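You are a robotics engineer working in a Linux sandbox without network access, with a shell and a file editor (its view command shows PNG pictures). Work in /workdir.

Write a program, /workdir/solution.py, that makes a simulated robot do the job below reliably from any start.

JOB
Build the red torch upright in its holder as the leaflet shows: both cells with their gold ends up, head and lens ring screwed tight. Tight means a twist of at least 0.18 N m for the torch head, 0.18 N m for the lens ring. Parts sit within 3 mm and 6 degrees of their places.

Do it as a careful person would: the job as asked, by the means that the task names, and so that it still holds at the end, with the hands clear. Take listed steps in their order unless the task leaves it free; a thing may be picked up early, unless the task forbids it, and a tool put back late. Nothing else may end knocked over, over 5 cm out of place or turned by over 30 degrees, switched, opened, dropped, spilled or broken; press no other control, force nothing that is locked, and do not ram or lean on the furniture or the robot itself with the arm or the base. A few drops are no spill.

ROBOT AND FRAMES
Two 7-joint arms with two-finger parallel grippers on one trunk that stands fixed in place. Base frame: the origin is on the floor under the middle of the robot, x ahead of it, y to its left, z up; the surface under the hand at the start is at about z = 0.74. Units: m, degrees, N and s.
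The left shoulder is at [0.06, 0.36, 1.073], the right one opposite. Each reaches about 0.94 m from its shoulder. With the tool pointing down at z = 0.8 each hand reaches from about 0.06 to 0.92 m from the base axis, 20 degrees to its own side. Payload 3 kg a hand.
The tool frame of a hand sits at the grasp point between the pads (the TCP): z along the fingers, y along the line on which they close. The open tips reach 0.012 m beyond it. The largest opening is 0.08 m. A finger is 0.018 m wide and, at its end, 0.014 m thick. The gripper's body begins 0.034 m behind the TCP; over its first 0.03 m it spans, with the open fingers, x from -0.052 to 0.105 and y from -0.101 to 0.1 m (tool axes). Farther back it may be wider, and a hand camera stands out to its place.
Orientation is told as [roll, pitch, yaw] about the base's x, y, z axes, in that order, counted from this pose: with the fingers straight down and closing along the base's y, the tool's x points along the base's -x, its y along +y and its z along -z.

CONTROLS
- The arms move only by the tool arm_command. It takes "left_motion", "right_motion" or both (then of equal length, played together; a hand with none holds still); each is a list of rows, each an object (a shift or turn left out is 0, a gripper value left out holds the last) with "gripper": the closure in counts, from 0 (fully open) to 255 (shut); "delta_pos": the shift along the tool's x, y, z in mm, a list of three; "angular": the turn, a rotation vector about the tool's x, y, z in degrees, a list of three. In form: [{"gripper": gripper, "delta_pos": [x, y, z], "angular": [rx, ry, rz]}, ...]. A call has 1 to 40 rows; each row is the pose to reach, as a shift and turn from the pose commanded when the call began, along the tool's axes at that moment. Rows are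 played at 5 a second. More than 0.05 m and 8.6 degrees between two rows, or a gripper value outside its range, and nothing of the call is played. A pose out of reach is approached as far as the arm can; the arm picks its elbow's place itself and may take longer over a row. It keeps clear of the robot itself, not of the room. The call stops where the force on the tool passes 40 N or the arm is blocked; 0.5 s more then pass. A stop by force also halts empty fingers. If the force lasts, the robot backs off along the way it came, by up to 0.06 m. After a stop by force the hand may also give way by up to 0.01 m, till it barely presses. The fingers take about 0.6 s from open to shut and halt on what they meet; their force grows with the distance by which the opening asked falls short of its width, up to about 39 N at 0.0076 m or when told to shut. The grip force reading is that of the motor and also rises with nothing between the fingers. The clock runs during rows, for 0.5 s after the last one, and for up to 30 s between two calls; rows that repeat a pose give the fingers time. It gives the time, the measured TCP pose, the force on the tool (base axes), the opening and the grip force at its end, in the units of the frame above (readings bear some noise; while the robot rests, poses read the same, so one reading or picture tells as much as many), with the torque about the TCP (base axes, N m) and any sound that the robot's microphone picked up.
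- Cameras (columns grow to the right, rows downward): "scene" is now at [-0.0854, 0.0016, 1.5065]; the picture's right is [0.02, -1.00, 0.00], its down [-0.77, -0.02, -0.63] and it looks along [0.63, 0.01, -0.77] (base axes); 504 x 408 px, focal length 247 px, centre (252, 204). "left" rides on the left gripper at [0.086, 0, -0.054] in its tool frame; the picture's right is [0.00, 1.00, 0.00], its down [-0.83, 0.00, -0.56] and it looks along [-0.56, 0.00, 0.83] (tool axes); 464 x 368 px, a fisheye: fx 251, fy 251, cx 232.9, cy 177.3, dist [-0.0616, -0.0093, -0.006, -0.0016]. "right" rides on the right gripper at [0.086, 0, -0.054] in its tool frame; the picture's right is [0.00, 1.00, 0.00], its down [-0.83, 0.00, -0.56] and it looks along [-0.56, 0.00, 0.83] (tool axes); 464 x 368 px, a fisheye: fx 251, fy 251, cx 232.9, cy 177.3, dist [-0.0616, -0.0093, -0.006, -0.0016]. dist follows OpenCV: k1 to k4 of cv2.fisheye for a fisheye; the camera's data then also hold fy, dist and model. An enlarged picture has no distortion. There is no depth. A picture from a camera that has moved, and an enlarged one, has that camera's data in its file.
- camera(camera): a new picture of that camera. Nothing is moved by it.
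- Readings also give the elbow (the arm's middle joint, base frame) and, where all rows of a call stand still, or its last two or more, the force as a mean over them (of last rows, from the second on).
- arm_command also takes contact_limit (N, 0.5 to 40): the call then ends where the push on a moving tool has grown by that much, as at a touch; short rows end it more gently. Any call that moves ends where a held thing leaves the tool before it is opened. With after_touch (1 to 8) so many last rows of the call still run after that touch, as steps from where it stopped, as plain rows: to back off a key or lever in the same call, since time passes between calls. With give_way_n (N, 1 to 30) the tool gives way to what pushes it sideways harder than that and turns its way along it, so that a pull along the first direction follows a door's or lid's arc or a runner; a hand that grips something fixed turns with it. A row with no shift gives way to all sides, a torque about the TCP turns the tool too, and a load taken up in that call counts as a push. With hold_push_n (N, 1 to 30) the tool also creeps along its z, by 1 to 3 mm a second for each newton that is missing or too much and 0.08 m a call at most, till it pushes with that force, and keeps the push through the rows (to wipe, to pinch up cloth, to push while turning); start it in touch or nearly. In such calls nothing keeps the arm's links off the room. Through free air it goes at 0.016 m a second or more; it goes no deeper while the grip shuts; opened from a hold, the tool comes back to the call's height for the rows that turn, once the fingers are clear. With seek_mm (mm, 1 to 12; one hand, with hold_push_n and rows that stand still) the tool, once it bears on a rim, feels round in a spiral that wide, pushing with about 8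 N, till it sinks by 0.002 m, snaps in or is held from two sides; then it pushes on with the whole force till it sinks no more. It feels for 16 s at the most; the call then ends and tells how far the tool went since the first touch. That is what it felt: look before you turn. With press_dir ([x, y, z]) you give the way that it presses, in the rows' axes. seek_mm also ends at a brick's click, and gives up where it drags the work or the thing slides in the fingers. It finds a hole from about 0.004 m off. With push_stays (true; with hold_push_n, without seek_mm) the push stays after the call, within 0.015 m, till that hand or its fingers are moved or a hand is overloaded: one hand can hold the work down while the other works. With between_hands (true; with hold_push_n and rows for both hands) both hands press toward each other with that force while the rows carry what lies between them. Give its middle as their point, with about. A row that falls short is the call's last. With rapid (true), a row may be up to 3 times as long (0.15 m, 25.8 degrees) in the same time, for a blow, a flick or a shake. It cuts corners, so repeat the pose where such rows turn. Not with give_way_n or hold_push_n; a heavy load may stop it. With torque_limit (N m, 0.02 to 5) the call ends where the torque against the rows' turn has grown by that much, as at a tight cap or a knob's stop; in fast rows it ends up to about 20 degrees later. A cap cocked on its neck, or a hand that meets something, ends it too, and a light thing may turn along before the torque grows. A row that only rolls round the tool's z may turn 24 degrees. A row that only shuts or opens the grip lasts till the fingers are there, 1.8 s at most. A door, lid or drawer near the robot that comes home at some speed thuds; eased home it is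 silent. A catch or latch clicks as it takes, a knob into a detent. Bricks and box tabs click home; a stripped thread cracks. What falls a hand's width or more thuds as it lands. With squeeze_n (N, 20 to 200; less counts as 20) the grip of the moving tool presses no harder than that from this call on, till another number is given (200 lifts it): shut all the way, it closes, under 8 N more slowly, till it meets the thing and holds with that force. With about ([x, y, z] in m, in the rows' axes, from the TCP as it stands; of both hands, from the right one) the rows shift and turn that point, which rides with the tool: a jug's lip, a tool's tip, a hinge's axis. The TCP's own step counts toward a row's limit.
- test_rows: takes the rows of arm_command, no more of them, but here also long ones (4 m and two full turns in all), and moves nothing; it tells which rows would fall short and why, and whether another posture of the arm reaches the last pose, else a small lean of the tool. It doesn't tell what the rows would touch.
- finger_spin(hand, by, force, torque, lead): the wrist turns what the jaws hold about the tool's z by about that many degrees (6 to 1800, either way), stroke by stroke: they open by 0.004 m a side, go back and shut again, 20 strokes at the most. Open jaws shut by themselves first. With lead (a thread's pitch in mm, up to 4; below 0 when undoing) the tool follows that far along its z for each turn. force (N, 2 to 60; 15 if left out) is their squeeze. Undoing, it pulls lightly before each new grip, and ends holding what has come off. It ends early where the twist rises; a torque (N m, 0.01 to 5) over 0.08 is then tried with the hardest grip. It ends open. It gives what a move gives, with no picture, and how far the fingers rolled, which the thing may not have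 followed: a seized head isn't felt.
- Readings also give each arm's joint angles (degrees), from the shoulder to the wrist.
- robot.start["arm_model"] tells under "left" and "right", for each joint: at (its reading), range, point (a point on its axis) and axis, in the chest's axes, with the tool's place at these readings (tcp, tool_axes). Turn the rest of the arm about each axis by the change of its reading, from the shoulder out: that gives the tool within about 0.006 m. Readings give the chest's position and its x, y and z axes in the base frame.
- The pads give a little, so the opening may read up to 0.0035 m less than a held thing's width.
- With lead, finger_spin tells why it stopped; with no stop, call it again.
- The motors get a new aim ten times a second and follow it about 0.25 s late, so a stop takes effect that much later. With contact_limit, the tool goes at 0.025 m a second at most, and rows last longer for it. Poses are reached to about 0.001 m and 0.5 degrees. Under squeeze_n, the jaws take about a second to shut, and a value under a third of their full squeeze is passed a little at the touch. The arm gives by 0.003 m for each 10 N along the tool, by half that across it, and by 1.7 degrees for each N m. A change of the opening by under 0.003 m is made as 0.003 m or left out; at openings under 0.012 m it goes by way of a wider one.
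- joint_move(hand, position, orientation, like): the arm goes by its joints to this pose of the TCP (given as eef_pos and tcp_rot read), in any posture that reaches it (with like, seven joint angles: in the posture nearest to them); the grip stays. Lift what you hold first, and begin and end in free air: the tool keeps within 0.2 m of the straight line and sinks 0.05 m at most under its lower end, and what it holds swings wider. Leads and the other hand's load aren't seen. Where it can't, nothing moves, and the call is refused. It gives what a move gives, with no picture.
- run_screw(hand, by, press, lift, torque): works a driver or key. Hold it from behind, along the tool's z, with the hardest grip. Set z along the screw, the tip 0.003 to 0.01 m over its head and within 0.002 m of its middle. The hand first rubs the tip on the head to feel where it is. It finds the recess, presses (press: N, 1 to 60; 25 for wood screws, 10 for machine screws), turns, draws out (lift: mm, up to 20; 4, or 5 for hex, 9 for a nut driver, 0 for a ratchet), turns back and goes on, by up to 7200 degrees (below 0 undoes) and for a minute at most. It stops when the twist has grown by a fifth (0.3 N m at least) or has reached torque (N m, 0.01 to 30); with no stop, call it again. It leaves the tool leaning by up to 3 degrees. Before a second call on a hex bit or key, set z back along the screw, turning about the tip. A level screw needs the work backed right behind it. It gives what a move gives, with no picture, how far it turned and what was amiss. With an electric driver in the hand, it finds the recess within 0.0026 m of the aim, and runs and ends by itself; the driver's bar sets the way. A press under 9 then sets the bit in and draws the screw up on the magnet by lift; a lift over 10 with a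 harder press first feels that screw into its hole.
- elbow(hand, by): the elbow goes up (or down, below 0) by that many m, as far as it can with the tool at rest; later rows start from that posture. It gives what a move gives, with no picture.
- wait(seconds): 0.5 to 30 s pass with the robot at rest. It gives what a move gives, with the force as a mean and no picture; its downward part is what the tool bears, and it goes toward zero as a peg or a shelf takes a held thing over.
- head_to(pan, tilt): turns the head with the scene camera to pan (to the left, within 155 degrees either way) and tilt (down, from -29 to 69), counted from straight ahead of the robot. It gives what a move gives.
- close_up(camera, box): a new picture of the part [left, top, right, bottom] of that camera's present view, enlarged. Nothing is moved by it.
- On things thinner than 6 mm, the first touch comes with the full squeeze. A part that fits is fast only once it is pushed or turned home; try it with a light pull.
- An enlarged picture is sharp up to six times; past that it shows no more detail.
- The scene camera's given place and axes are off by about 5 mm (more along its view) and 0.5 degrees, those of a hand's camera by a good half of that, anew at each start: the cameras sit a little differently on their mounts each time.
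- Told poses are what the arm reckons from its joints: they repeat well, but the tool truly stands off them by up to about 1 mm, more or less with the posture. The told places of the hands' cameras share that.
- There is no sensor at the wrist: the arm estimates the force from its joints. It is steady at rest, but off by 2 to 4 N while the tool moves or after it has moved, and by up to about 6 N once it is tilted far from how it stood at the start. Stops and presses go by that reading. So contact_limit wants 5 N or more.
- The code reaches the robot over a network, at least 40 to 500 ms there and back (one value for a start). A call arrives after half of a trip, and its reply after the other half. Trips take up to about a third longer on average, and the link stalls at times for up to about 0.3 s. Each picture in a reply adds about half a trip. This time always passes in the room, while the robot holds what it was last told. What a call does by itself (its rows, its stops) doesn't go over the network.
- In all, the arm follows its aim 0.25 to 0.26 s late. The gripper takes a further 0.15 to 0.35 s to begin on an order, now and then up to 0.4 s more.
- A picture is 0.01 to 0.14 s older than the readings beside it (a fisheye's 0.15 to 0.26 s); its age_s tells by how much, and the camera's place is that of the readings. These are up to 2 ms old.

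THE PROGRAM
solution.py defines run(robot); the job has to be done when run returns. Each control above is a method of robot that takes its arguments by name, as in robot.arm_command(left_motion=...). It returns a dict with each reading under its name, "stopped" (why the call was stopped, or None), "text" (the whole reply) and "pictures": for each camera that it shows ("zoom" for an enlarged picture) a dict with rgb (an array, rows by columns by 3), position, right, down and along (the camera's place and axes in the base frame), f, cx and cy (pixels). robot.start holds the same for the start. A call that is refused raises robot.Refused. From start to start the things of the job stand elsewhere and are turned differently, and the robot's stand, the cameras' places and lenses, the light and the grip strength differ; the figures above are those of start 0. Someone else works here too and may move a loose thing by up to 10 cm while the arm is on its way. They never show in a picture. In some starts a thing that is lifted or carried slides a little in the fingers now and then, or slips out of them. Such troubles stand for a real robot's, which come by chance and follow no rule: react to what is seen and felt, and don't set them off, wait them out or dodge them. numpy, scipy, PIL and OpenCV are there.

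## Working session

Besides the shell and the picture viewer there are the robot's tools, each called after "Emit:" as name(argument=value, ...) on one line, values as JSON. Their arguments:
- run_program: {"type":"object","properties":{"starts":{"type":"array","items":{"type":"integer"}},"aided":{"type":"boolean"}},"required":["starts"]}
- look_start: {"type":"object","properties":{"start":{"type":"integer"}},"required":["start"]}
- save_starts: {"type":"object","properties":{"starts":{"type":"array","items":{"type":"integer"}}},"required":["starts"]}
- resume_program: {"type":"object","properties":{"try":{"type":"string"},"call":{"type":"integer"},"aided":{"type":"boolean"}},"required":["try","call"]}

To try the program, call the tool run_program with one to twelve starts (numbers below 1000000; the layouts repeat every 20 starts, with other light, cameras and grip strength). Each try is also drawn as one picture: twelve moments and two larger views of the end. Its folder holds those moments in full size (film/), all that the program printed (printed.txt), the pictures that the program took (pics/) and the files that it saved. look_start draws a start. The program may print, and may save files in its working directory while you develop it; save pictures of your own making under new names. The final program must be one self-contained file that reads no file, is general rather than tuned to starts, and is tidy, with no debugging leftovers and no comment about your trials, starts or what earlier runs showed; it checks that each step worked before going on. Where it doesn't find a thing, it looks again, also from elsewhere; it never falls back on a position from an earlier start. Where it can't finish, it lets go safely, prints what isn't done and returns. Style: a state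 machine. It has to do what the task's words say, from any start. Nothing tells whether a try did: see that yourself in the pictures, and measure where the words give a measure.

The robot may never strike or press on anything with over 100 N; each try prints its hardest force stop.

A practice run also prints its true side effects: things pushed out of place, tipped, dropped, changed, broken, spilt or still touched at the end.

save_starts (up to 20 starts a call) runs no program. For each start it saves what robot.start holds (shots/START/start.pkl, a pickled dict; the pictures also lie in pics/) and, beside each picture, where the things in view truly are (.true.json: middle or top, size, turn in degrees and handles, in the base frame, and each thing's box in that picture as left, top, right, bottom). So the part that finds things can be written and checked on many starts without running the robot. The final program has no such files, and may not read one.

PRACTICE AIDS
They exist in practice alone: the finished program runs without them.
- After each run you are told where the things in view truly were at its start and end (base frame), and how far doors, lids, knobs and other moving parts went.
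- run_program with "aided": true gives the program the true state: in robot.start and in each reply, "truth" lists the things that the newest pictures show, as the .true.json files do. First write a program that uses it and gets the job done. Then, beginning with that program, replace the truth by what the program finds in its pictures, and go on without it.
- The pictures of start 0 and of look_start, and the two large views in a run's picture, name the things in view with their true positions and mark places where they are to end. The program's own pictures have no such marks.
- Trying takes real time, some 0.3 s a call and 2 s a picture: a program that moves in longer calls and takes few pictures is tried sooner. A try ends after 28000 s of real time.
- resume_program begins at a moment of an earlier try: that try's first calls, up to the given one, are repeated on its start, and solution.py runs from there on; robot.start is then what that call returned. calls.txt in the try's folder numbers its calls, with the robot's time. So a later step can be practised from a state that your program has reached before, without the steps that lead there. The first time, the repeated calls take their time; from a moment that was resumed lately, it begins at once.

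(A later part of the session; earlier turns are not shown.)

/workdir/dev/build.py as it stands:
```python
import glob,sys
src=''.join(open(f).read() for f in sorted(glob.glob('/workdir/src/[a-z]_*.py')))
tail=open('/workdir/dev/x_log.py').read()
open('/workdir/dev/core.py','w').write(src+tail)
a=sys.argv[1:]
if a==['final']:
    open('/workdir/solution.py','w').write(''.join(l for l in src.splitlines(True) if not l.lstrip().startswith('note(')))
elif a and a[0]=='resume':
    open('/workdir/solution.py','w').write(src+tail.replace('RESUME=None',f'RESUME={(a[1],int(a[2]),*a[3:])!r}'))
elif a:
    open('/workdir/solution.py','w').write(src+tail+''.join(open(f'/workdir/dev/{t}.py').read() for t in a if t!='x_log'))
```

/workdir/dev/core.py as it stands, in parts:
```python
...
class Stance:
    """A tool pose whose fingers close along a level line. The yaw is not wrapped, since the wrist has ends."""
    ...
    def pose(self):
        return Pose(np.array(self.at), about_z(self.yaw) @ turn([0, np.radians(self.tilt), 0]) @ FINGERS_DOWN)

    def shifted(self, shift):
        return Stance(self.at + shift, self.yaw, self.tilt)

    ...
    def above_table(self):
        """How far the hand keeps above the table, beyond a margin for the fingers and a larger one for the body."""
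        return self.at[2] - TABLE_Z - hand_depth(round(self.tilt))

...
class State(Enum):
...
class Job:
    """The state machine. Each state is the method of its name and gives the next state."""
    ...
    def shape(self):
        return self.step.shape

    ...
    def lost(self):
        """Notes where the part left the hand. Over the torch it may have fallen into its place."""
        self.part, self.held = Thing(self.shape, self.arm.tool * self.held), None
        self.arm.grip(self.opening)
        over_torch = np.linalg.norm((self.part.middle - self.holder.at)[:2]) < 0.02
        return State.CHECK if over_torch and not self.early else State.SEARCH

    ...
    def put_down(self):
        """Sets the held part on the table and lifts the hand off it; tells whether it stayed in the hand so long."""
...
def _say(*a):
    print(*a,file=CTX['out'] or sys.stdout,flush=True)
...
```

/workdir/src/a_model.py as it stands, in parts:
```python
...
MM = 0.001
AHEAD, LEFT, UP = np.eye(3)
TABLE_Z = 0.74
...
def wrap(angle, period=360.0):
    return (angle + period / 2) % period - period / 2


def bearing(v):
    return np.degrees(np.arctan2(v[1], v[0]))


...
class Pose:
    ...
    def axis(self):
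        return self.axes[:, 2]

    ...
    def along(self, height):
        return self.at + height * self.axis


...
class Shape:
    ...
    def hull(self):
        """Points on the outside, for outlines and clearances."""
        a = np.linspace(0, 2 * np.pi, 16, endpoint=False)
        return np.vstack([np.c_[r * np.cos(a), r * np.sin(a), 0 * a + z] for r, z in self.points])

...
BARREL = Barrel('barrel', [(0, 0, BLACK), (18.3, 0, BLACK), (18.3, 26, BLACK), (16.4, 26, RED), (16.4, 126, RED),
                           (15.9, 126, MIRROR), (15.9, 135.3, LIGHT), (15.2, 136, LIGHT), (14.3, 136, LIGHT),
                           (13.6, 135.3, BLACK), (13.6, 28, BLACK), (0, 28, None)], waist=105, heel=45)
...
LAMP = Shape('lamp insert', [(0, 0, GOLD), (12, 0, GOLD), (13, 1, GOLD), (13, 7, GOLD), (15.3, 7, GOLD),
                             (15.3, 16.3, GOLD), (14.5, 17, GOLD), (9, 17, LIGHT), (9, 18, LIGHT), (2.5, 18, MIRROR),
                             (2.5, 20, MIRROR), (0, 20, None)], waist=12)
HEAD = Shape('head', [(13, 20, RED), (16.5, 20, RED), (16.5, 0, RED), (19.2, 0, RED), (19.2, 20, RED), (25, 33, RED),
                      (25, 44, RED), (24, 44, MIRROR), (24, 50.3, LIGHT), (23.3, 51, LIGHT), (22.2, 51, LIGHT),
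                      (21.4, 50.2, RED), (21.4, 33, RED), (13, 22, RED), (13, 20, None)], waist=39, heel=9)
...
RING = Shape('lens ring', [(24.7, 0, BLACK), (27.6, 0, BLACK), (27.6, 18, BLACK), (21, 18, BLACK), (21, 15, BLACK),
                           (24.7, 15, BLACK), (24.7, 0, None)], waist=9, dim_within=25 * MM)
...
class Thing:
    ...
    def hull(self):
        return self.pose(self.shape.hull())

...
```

View /workdir/view/a.png

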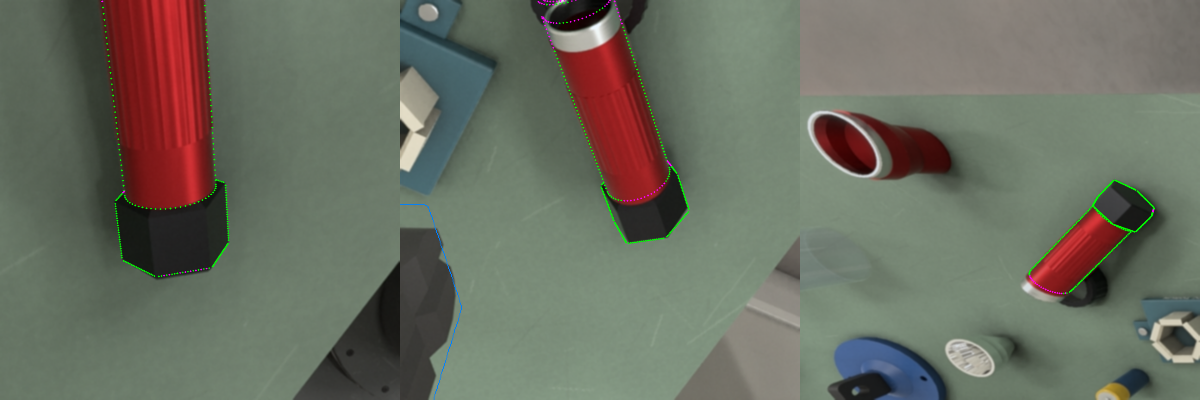

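```bash
tail -n +5 /tmp/bash_jobs.1000/dd5954e9f72c/stdout; cd /workdir; cat /tmp/mc?.txt | grep -o "s-\?[0-9]\+>" | sed 's/-//' | sort | uniq -c | tr '\n' ' '; awk '$3>=3' /tmp/mc1.txt | cut -c1-140 | head -8
```

```text
      1 BAD 1;      1 BAD 2;     22 ok 1;     68 ok 2;     19 ok 3;      1 ok 4;
34 BAD 2 L14 i0 rel[15. 19.] 6s *lamp0 l0/0>0/0 | NOROOM barr
91 BAD 1 L11 i5 rel[7. 7.] 1s NOROOM mirr
     15 s10>       5 s20>       3 s30>       1 s40> 5 ok  3 L5 i4 rel[ 14. -25.] 5s head180 r-10/-15>-89/62 | head80 r-92/-10>-90/68 | head0 l20/0
7 ok  3 L7 i6 rel[-10.  -9.] 3s lens180 r-50/-25>-89/66 | lens90 r90/25>59/-14 | lens0 r-30/0
8 ok  3 L8 i5 rel[ 6. -6.] 3s mirr58 r-138/-10>2/-2 | mirr58 r84/25>-90/-32 | mirr0 r-10/0
11 ok  3 L11 i0 rel[-12.  -6.] 9s *mirr0 r10/-10>30/-10 | barr91 r-155/-15s20>-90/74 | barr0 r-10/0
12 ok  3 L12 i4 rel[-10. -10.] 3s head180 l40/-20>-89/60 | head80 l-91/5>-91/70 | head0 l10/0
13 ok  3 L13 i6 rel[-8. -7.] 3s lens180 l60/-25>-89/66 | lens90 l-90/-25>-90/48 | lens0 l-20/0
18 ok  3 L18 i6 rel[ -8. -28.] 3s lens90 r-78/20>1/0 | lens90 r90/35>-119/-28 | lens0 r-10/0
19 ok  3 L19 i4 rel[11. 13.] 7s head180 l-40/-35>-89/54 | head80 l-91/-20>-90/60 | head0 l-40/0
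```

```bash
cd /workdir && cat > dev/x_skew.py <<'EOF'

_carry=Job.carry; _grasps=Job.grasps; _grasp=Job.grasp; _D={'skew':None}
def _laying(self):
    if 'rng' not in _D:
        _D['rng']=rng=np.random.default_rng(int(self.robot.start['pictures']['left']['rgb'].sum()))
        _D['which']=set(rng.choice([0,1,3,4,5,6],4,replace=False,p=[.06,.24,.12,.2,.2,.18]).tolist()); _say('DROPS',_D['which'])
    rng=_D['rng']
    if self.index not in _D['which']: return _carry(self)
    _D['which'].discard(self.index); sh=self.shape
    tilt=self.goal.tilt+{RING:88,LAMP:66,BARREL:62,HEAD:58}.get(sh,52); tool=Stance(np.zeros(3),0,tilt).pose
    st=Stance((TABLE_Z-(tool*self.held)(sh.hull())[:,2].min())*UP,0,tilt); st=st.shifted(max(0,MM-st.above_table())*UP)
    self.turnings=lambda held:[(0,st)]
    ok=self.put_down(); del self.turnings
    _D['skew']=rng.choice([20,30] if sh is BARREL else [30,40,50,60,70,80,90]); _say(f'DROP {sh.name} skew {_D["skew"]}')
    return State.SEARCH if ok else self.lost()
def _only(self,part,yaws):
    all_=_grasps(self,part,yaws)
    if not(part.lying and _D['skew']): return all_
    return [s for s in all_ if abs(abs(wrap(s.yaw-bearing(part.pose.axis),180))-_D['skew'])<3] or all_
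def _taking(self):
    p=self.part; k=wrap(self.goal.yaw-bearing(p.pose.axis),180); n=self.robot.n; r=_grasp(self)
    if p.lying:
        t=min(CTX['truth'],key=lambda t:np.linalg.norm(t['centre']-p.middle)); _D['skew']=None
        e='' if self.held is None else f"err {np.linalg.norm((self.arm.tool*self.held).along(p.shape.height/2)-t['centre'])*1e3:.1f} lean {(self.arm.tool*self.held).lean}/{t['tilt']} y {self.held.axis[1]:.2f}"
        _say(f'SKEWED {p.shape.name[:4]} {k:.0f} t{self.goal.tilt:.0f} gap {self.arm.gap*1e3:.0f} {e} {r.name}')
    return r
Job.carry=_laying; Job.grasps=_only; Job.grasp=_taking
EOF
python3 dev/build.py x_skew
```

```text
(no output)
```

Emit:
run_program(starts=[32,33,34,35,36,37,38,39], aided=true)

```text
start 32: the program ran to its end; ended at 929 s after 410 calls; force stops 0; side effects: none; picture: runs/023_start32/film.png
truly, at the start (base frame, m): torch barrel middle [0.651, -0.083, 0.808], turned 51.0 degrees; round cell middle [0.579, 0.138, 0.765], turned -149.0 degrees; round cell middle [0.668, 0.365, 0.765], turned 14.0 degrees; lamp insert middle [0.633, 0.206, 0.75], turned 63.0 degrees; mirror cup middle [0.527, -0.187, 0.758], turned 34.0 degrees; torch head middle [0.507, -0.091, 0.765], turned -86.0 degrees; lens ring middle [0.729, 0.05, 0.749], turned 41.0 degrees; lantern globe middle [0.54, -0.325, 0.782], turned -90.0 degrees; lantern hood middle [0.69, -0.36, 0.763], turned -90.0 degrees; diffuser middle [0.53, -0.43, 0.775], turned -90.0 degrees; leaflet middle [0.909, -0.021, 0.873], turned -86.0 degrees
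truly, at the end (base frame, m): torch barrel middle [0.63, 0.03, 0.818], turned 152.0 degrees; mirror cup middle [0.63, 0.03, 0.917], turned -113.0 degrees; torch head middle [0.63, 0.03, 0.901], turned -98.0 degrees; lens ring middle [0.63, 0.03, 0.929], turned -149.0 degrees; lantern globe middle [0.54, -0.325, 0.782], turned -90.0 degrees; diffuser middle [0.53, -0.43, 0.775], turned -90.0 degrees; lantern hood middle [0.69, -0.36, 0.763], turned -90.0 degrees; lantern base middle [0.63, -0.55, 0.815], turned -90.0 degrees; thumb nut middle [0.5, -0.52, 0.748], turned -90.0 degrees; thumb nut middle [0.5, -0.58, 0.748], turned -90.0 degrees; leaflet middle [0.899, -0.55, 0.873], turned -90.0 degrees
The torch is built.

start 33: the program ran to its end; ended at 894 s after 411 calls; force stops 0; side effects: none; picture: runs/023_start33/film.png
truly, at the start (base frame, m): torch barrel middle [0.793, 0.07, 0.808], turned 69.0 degrees; round cell middle [0.697, -0.196, 0.765], turned 2.0 degrees; round cell middle [0.669, 0.222, 0.765], turned -22.0 degrees; lamp insert middle [0.726, 0.285, 0.75], turned 171.0 degrees; mirror cup middle [0.681, 0.095, 0.758], turned -176.0 degrees; torch head middle [0.84, -0.1, 0.765], turned -21.0 degrees; lens ring middle [0.615, -0.092, 0.749], turned 19.0 degrees; lantern globe middle [0.64, -0.375, 0.782], turned -90.0 degrees; lantern hood middle [0.79, -0.41, 0.763], turned -90.0 degrees; diffuser middle [0.63, -0.48, 0.775], turned -90.0 degrees
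truly, at the end (base frame, m): torch barrel middle [0.73, -0.02, 0.818], turned 90.0 degrees; mirror cup middle [0.73, -0.02, 0.917], turned 125.0 degrees; torch head middle [0.73, -0.02, 0.901], turned -36.0 degrees; lens ring middle [0.73, -0.02, 0.929], turned 17.0 degrees; lantern globe middle [0.64, -0.375, 0.782], turned -90.0 degrees; diffuser middle [0.63, -0.48, 0.775], turned -90.0 degrees; lantern hood middle [0.79, -0.41, 0.763], turned -90.0 degrees; thumb nut middle [0.6, -0.57, 0.748], turned -90.0 degrees; lantern base middle [0.73, -0.6, 0.815], turned -90.0 degrees; thumb nut middle [0.6, -0.63, 0.748], turned -90.0 degrees
The torch is built.

start 34: the program ran to its end; ended at 985 s after 411 calls; force stops 0; side effects: none; picture: runs/023_start34/film.png
truly, at the start (base frame, m): torch barrel middle [0.806, 0.21, 0.808], turned -151.0 degrees; round cell middle [0.543, 0.276, 0.765], turned 3.0 degrees; round cell middle [0.601, 0.111, 0.765], turned 10.0 degrees; lamp insert middle [0.696, 0.184, 0.75], turned 49.0 degrees; mirror cup middle [0.793, -0.022, 0.758], turned -119.0 degrees; torch head middle [0.621, -0.061, 0.765], turned 12.0 degrees; lens ring middle [0.748, -0.136, 0.749], turned -25.0 degrees; lantern globe middle [0.59, -0.325, 0.782], turned -90.0 degrees; diffuser middle [0.58, -0.43, 0.775], turned -90.0 degrees; lantern hood middle [0.74, -0.36, 0.763], turned -90.0 degrees; thumb nut middle [0.55, -0.52, 0.748], turned -90.0 degrees; lantern base middle [0.68, -0.55, 0.815], turned -90.0 degrees
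truly, at the end (base frame, m): torch barrel middle [0.68, 0.03, 0.818], turned -149.0 degrees; mirror cup middle [0.68, 0.03, 0.917], turned -67.0 degrees; torch head middle [0.68, 0.03, 0.901], turned 58.0 degrees; lens ring middle [0.68, 0.03, 0.929], turned -175.0 degrees; lantern globe middle [0.584, -0.334, 0.782], turned -90.0 degrees; diffuser middle [0.58, -0.43, 0.775], turned -90.0 degrees; lantern hood middle [0.74, -0.36, 0.763], turned -90.0 degrees; thumb nut middle [0.55, -0.52, 0.748], turned -90.0 degrees; lantern base middle [0.68, -0.55, 0.815], turned -90.0 degrees; thumb nut middle [0.55, -0.58, 0.748], turned -90.0 degrees
The torch is built.

start 35: the program ran to its end; ended at 702 s after 299 calls; force stops 0; side effects: none; picture: runs/023_start35/film.png
truly, at the start (base frame, m): torch barrel middle [0.588, -0.236, 0.808], turned 159.0 degrees; round cell middle [0.627, 0.098, 0.765], turned -110.0 degrees; round cell middle [0.54, 0.045, 0.765], turned -19.0 degrees; lamp insert middle [0.624, 0.022, 0.75], turned -118.0 degrees; mirror cup middle [0.419, -0.115, 0.758], turned -143.0 degrees; torch head middle [0.457, 0.067, 0.765], turned -18.0 degrees; lens ring middle [0.424, -0.235, 0.749], turned 6.0 degrees; lantern globe middle [0.49, -0.425, 0.782], turned -90.0 degrees; diffuser middle [0.48, -0.53, 0.775], turned -90.0 degrees; lantern hood middle [0.64, -0.46, 0.763], turned -90.0 degrees; leaflet middle [0.884, -0.083, 0.873], turned -87.0 degrees; thumb nut middle [0.45, -0.62, 0.748], turned -90.0 degrees; lantern base middle [0.58, -0.65, 0.815], turned -90.0 degrees
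truly, at the end (base frame, m): torch barrel middle [0.58, -0.07, 0.818], turned 151.0 degrees; mirror cup middle [0.58, -0.07, 0.917], turned 151.0 degrees; torch head middle [0.58, -0.07, 0.901], turned 63.0 degrees; lens ring middle [0.58, -0.07, 0.929], turned -8.0 degrees; lantern globe middle [0.49, -0.425, 0.782], turned -90.0 degrees; lantern hood middle [0.64, -0.46, 0.763], turned -90.0 degrees; diffuser middle [0.48, -0.53, 0.775], turned -90.0 degrees; lantern base middle [0.58, -0.65, 0.815], turned -90.0 degrees
The torch is built.

start 36: the program ran to its end; ended at 439 s after 232 calls; force stops 0; side effects: ht head on the floor; picture: runs/023_start36/film.png
truly, at the start (base frame, m): torch barrel middle [0.711, 0.227, 0.808], turned -41.0 degrees; round cell middle [0.622, 0.235, 0.765], turned 106.0 degrees; round cell middle [0.794, 0.027, 0.765], turned -83.0 degrees; lamp insert middle [0.57, 0.359, 0.75], turned 80.0 degrees; mirror cup middle [0.515, -0.073, 0.758], turned 159.0 degrees; torch head middle [0.516, 0.049, 0.765], turned 52.0 degrees; lens ring middle [0.669, -0.129, 0.749], turned 44.0 degrees; lantern globe middle [0.59, -0.325, 0.782], turned -90.0 degrees; diffuser middle [0.58, -0.43, 0.775], turned -90.0 degrees; lantern hood middle [0.74, -0.36, 0.763], turned -90.0 degrees; thumb nut middle [0.55, -0.52, 0.748], turned -90.0 degrees
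truly, at the end (base frame, m): torch barrel middle [0.68, 0.03, 0.818], turned -30.0 degrees; lamp insert middle [0.68, 0.03, 0.889], turned 165.0 degrees; mirror cup middle [0.515, -0.073, 0.758], turned 159.0 degrees; torch head middle [0.232, 0.174, 0.025], turned -155.0 degrees; lens ring middle [0.669, -0.129, 0.749], turned 44.0 degrees; lantern globe middle [0.59, -0.325, 0.782], turned -90.0 degrees; diffuser middle [0.58, -0.43, 0.775], turned -90.0 degrees; lantern hood middle [0.74, -0.36, 0.763], turned -90.0 degrees; thumb nut middle [0.55, -0.52, 0.748], turned -90.0 degrees; lantern base middle [0.68, -0.55, 0.815], turned -90.0 degrees; thumb nut middle [0.55, -0.58, 0.748], turned -90.0 degrees
Not done: the head was not found. Left to do: head, mirror cup, lens ring

start 37: the program ran to its end; ended at 840 s after 333 calls; force stops 0; side effects: none; picture: runs/023_start37/film.png
truly, at the start (base frame, m): torch barrel middle [0.842, 0.067, 0.808], turned -169.0 degrees; round cell middle [0.78, 0.052, 0.765], turned 126.0 degrees; round cell middle [0.704, -0.18, 0.765], turned 49.0 degrees; lamp insert middle [0.612, -0.06, 0.75], turned 166.0 degrees; mirror cup middle [0.704, 0.068, 0.758], turned 98.0 degrees; torch head middle [0.608, -0.184, 0.765], turned -34.0 degrees; lens ring middle [0.617, -0.327, 0.749], turned 177.0 degrees; lantern globe middle [0.64, -0.425, 0.782], turned -90.0 degrees; diffuser middle [0.63, -0.53, 0.775], turned -90.0 degrees; lantern hood middle [0.79, -0.46, 0.763], turned -90.0 degrees; thumb nut middle [0.6, -0.62, 0.748], turned -90.0 degrees
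truly, at the end (base frame, m): torch barrel middle [0.73, -0.07, 0.818], turned -28.0 degrees; round cell middle [0.73, -0.07, 0.803], turned 140.0 degrees; round cell middle [0.73, -0.07, 0.853], turned -49.0 degrees; lamp insert middle [0.73, -0.07, 0.889], turned 7.0 degrees; mirror cup middle [0.73, -0.07, 0.917], turned -107.0 degrees; torch head middle [0.73, -0.07, 0.901], turned -52.0 degrees; lens ring middle [0.73, -0.07, 0.929], turned 173.0 degrees; lantern globe middle [0.64, -0.425, 0.782], turned -90.0 degrees; diffuser middle [0.63, -0.53, 0.775], turned -90.0 degrees; lantern hood middle [0.79, -0.46, 0.763], turned -90.0 degrees; thumb nut middle [0.6, -0.62, 0.748], turned -90.0 degrees
The torch is built.

start 38: the program ran to its end; ended at 999 s after 491 calls; force stops 0; side effects: none; picture: runs/023_start38/film.png
truly, at the start (base frame, m): torch barrel middle [0.578, -0.205, 0.808], turned -17.0 degrees; round cell middle [0.625, 0.084, 0.765], turned -4.0 degrees; round cell middle [0.49, 0.12, 0.765], turned 90.0 degrees; lamp insert middle [0.76, 0.103, 0.75], turned -114.0 degrees; mirror cup middle [0.675, -0.27, 0.758], turned 171.0 degrees; torch head middle [0.758, 0.028, 0.765], turned -30.0 degrees; lens ring middle [0.573, -0.311, 0.749], turned 126.0 degrees; lantern globe middle [0.59, -0.425, 0.782], turned -90.0 degrees; diffuser middle [0.58, -0.53, 0.775], turned -90.0 degrees; thumb nut middle [0.55, -0.62, 0.748], turned -90.0 degrees; lantern hood middle [0.74, -0.46, 0.763], turned -90.0 degrees
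truly, at the end (base frame, m): 
Not done: the lens ring could not be put in its place. Left to do: lens ring

start 39: the program ran to its end; ended at 534 s after 240 calls; force stops 0; side effects: none; picture: runs/023_start39/film.png
truly, at the start (base frame, m): torch barrel middle [0.534, 0.118, 0.808], turned -45.0 degrees; round cell middle [0.605, 0.215, 0.765], turned 72.0 degrees; round cell middle [0.396, 0.061, 0.765], turned -25.0 degrees; lamp insert middle [0.737, 0.223, 0.75], turned -145.0 degrees; mirror cup middle [0.686, 0.008, 0.758], turned -148.0 degrees; torch head middle [0.678, 0.133, 0.765], turned -9.0 degrees; lens ring middle [0.492, -0.069, 0.749], turned -133.0 degrees; lantern globe middle [0.49, -0.375, 0.782], turned -90.0 degrees; leaflet middle [0.883, -0.05, 0.873], turned -101.0 degrees; lantern hood middle [0.64, -0.41, 0.763], turned -90.0 degrees
truly, at the end (base frame, m): torch barrel middle [0.58, -0.02, 0.818], turned 150.0 degrees; round cell middle [0.58, -0.019, 0.853], turned 100.0 degrees; lamp insert middle [0.863, 0.59, 0.741], turned -2.0 degrees; mirror cup middle [0.686, 0.008, 0.758], turned -148.0 degrees; torch head middle [0.678, 0.133, 0.765], turned -9.0 degrees; lens ring middle [0.492, -0.069, 0.749], turned -133.0 degrees; lantern globe middle [0.49, -0.375, 0.782], turned -90.0 degrees; lantern hood middle [0.64, -0.41, 0.763], turned -90.0 degrees; diffuser middle [0.48, -0.48, 0.775], turned -90.0 degrees; lantern base middle [0.58, -0.6, 0.815], turned -90.0 degrees; thumb nut middle [0.45, -0.57, 0.748], turned -90.0 degrees; leaflet middle [0.849, -0.6, 0.873], turned -90.0 degrees
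Not done: the lamp insert was not found. Left to do: lamp insert, head, mirror cup, lens ring
```

```bash
cd /workdir && python3 dev/ev3.py 023 | cut -c1-600; grep -H SKEWED runs/023*/dbg.txt | cut -c1-200; wc -l src/*.py
```

```text
start32 set lens0 |DROP barr found[barr90]/1 set barr0 |DROP cell found[cell88]/1 set cell89 A>P@153(cell 0.94 23.1 90) set cell3 slide@194[-0.3 0. 3.8][ 0.1 -0. -0. ] |DROP mirr found[mirr59]/7 |SLIP@249 mirr found[mirr180]/6 set mirr105 set mirr2 |DROP lens found[lens180]/1 set lens89 A>S@334(lens 0.31 24.1 93) found[lens180]/1 set lens95 |SLIP@359 lens found[lens180]/1 set lens95 set lens19
start33 |DROP cell found[cell89]/1 |SLIP@97 cell found[cell89]/1 set cell4 |DROP lamp found[lamp90]/1 set lamp90 |SLIP@168 lamp found[lamp0]/1 |SLIP@221 mirr |DROP mirr found[mirr59]/1 set mirr13 |DROP lens found[lens180]/1 |SLIP@280 lens found[lens180]/1 |SLIP@294 lens found[lens180]/1 set lens99 A>moved@315 A>P@319(lens 0.83 18.0 180) set lens89 A>moved@335 A>P@339(lens 0.84 18.1 180) |SLIP@348 lens found[lens180]/1 set lens95 set lens18 A>P@381(lens 0.91 35.0 90) set lens19
start34 set mirr2 INSERT->SET_DOWN@85 set barr1 |DROP cell found[cell89]/1 |SLIP@130 cell found[cell89]/1 set cell89 A>P@151(cell 0.95 24.8 89) set cell1 set cell0 |SLIP@216 lamp found[lamp0]/1 |DROP head found[head81]/1 set head81 set head0 |DROP mirr found[mirr61]/1 GRASP->SEARCH@319 found[mirr0]/1 !leant@349 !leant@350 !leant@351 |DROP lens found[lens180]/1 |SLIP@364 lens found[lens180]/1 set lens89 set lens19
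start35 |DROP cell found[cell89]/1 set cell5 |DROP lamp found[lamp70]/1 set lamp70 A>P@147(lamp 0.85 14.4 90) set lamp33 |DROP head found[head81]/1 set head1 A>moved@228 PLAN->SEARCH@228 found[mirr0]/1 |DROP mirr found[mirr61]/1 GRASP->SEARCH@256 found[mirr0]/1
start36 |SLIP@62 cell |DROP cell found[cell0]/1 |SLIP@76 cell found[cell89]/1 set cell89 A>S@113(cell 0.23 24.1 90) found[cell89]/1 set cell4 GRASP->SEARCH@154 found[lamp0]/1 |DROP lamp found[lamp69]/1 set lamp11 |SLIP@211 head |DROP head found[]/0GIVEUP
start37 |DROP barr found[barr96]/1 set barr1 nudge1@82 |DROP cell found[cell89]/1 set cell2 |DROP lamp found[lamp90]/1 set lamp90 set lamp37 slide@202[-0.1 0. 3.7][0. 0. 0.] |DROP mirr found[mirr61]/1 set mirr6 A>P@254(mirr 0.90 13.6 58) set mirr1 |SLIP@276 mirr found[mirr0]/1 |SLIP@290 mirr found[mirr0]/1
start38 |DROP barr found[barr96]/1 set barr0 |DROP cell found[cell89]/1 set cell89 A>P@129(cell 0.98 24.4 89) set cell8 |DROP lamp found[lamp69]/1 set lamp69 |SLIP@196 lamp found[lamp0]/1 |DROP lens found[lens180]/1 set lens89 A>moved@287 A>P@291(lens 0.84 18.0 180) |SLIP@300 lens found[lens180]/1 |SLIP@314 lens found[lens180]/1 set lens89 A>S@335(lens 0.35 25.8 93) found[lens180]/1 |SLIP@349 lens found[lens180]/1 |SLIP@363 lens found[lens180]/1 set lens89 A>S@384(lens 0.19 38.1 88) found[lens180]/1 set lens99 A>moved@405 A>P@409(lens 0.78 18.0 180) set lens89 A>S@425(lens 0.24 30.8 93) found[
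start39 |DROP barr found[barr90]/1 set barr2 |SLIP@74 barr found[barr0]/1 A>moved@99 |DROP cell found[cell90]/1 set cell89 A>P@149(cell 0.97 24.8 89) |SLIP@158 cell found[cell90]/1 |SLIP@172 cell found[cell90]/1 set cell5 !leant@215 !leant@216 !leant@217 !leant@218 |DROP lamp !leant@219 found[]/2GIVEUP
runs/023_start32/dbg.txt:SKEWED barr 20 t-10 gap 32 err 1.1 lean 90/90 y -0.01 SET_DOWN
runs/023_start32/dbg.txt:SKEWED cell 79 t0 gap 51 err 23.9 lean 89/90 y 1.00 SET_DOWN
runs/023_start32/dbg.txt:SKEWED cell -0 t-20 gap 25 err 0.9 lean 89/90 y 0.02 SET_DOWN
runs/023_start32/dbg.txt:SKEWED mirr -40 t-5 gap 45 err 6.7 lean 60/59 y -0.09 SET_DOWN
runs/023_start32/dbg.txt:SKEWED mirr -0 t0 gap 45 err 2.3 lean 60/60 y -0.02 SET_DOWN
runs/023_start32/dbg.txt:SKEWED lens 49 t0 gap 18 err 31.9 lean 89/92 y 1.00 SET_DOWN
runs/023_start32/dbg.txt:SKEWED lens -1 t-20 gap 55 err 3.4 lean 89/90 y -0.02 SET_DOWN
runs/023_start33/dbg.txt:SKEWED cell -90 t0 gap 50 err 26.0 lean 89/90 y -1.00 SET_DOWN
runs/023_start33/dbg.txt:SKEWED cell -0 t-25 gap 26 err 1.9 lean 89/90 y 0.00 SET_DOWN
runs/023_start33/dbg.txt:SKEWED lamp 60 t0 gap 19 err 8.5 lean 90/91 y 1.00 SET_DOWN
runs/023_start33/dbg.txt:SKEWED lamp -1 t45 gap 30 err 1.6 lean 88/90 y 0.01 SET_DOWN
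runs/023_start33/dbg.txt:SKEWED mirr -30 t-5 gap 46 err 6.1 lean 58/59 y -0.19 SET_DOWN
runs/023_start33/dbg.txt:SKEWED lens -29 t-25 gap 55 err 2.8 lean 89/90 y 0.13 SET_DOWN
runs/023_start33/dbg.txt:SKEWED lens 20 t45 gap 57 err 1.4 lean 90/90 y -0.00 SET_DOWN
runs/023_start34/dbg.txt:SKEWED cell 50 t0 gap 52 err 25.6 lean 89/90 y 1.00 SET_DOWN
runs/023_start34/dbg.txt:SKEWED cell 0 t-20 gap 26 err 2.2 lean 89/90 y -0.01 SET_DOWN
runs/023_start34/dbg.txt:SKEWED cell -11 t-25 gap 26 err 2.5 lean 89/90 y 0.01 SET_DOWN
runs/023_start34/dbg.txt:SKEWED head -80 t0 gap 50 err 24.8 lean 81/84 y 0.99 SET_DOWN
runs/023_start34/dbg.txt:SKEWED head 0 t-20 gap 49 err 1.9 lean 78/81 y -0.01 SET_DOWN
runs/023_start34/dbg.txt:SKEWED mirr 89 t0 gap 67  SEARCH
runs/023_start34/dbg.txt:SKEWED lens -29 t-25 gap 55 err 2.3 lean 90/90 y 0.13 SET_DOWN
runs/023_start35/dbg.txt:SKEWED cell -30 t-25 gap 25 err 2.6 lean 88/90 y -0.03 SET_DOWN
runs/023_start35/dbg.txt:SKEWED lamp -60 t0 gap 19 err 9.0 lean 70/88 y 0.94 SET_DOWN
runs/023_start35/dbg.txt:SKEWED lamp -0 t45 gap 30 err 0.5 lean 88/90 y 0.00 SET_DOWN
runs/023_start35/dbg.txt:SKEWED head 0 t-15 gap 49 err 1.5 lean 81/81 y -0.00 SET_DOWN
runs/023_start35/dbg.txt:SKEWED mirr 88 t0 gap 67  SEARCH
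runs/023_start36/dbg.txt:SKEWED cell -50 t0 gap 52 err 24.7 lean 89/90 y 1.00 SET_DOWN
runs/023_start36/dbg.txt:SKEWED cell 0 t-25 gap 26 err 1.8 lean 89/90 y 0.01 SET_DOWN
runs/023_start36/dbg.txt:SKEWED lamp -30 t45 gap 31 err 0.9 lean 70/71 y -0.00 SET_DOWN
runs/023_start37/dbg.txt:SKEWED barr 20 t-10 gap 32 err 1.6 lean 91/91 y -0.00 SET_DOWN
runs/023_start37/dbg.txt:SKEWED cell 29 t-20 gap 25 err 1.5 lean 89/90 y -0.02 SET_DOWN
runs/023_start37/dbg.txt:SKEWED lamp -70 t0 gap 19 err 10.5 lean 90/91 y 1.00 SET_DOWN
runs/023_start37/dbg.txt:SKEWED lamp -1 t-5 gap 30 err 1.6 lean 90/90 y -0.02 SET_DOWN
runs/023_start37/dbg.txt:SKEWED mirr -40 t-5 gap 45 err 8.3 lean 60/59 y -0.08 SET_DOWN
runs/023_start37/dbg.txt:SKEWED mirr -0 t0 gap 46 err 1.9 lean 59/59 y -0.00 SET_DOWN
runs/023_start38/dbg.txt:SKEWED barr -20 t-5 gap 32 err 1.2 lean 91/91 y 0.00 SET_DOWN
runs/023_start38/dbg.txt:SKEWED cell 81 t0 gap 51 err 26.3 lean 90/90 y -1.00 SET_DOWN
runs/023_start38/dbg.txt:SKEWED cell -0 t45 gap 26 err 1.2 lean 89/90 y 0.00 SET_DOWN
runs/023_start38/dbg.txt:SKEWED lamp -60 t0 gap 19 err 11.1 lean 69/94 y 0.94 SET_DOWN
runs/023_start38/dbg.txt:SKEWED lamp -3 t45 gap 30 err 2.2 lean 70/70 y 0.04 SET_DOWN
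runs/023_start39/dbg.txt:SKEWED barr 20 t-15 gap 32 err 0.9 lean 91/91 y -0.01 SET_DOWN
runs/023_start39/dbg.txt:SKEWED cell 49 t0 gap 52 err 25.1 lean 89/90 y 1.00 SET_DOWN
runs/023_start39/dbg.txt:SKEWED cell -11 t-20 gap 26 err 1.2 lean 89/90 y 0.03 SET_DOWN
runs/023_start39/dbg.txt:SKEWED cell -10 t-25 gap 26 err 2.7 lean 89/90 y 0.00 SET_DOWN
runs/023_start39/dbg.txt:SKEWED cell -0 t-15 gap 26 err 1.9 lean 90/90 y -0.00 SET_DOWN
  353 src/a_model.py
  353 src/b_vision.py
  191 src/c_arm.py
  139 src/d_room.py
  600 src/e_job.py
 1636 total
```

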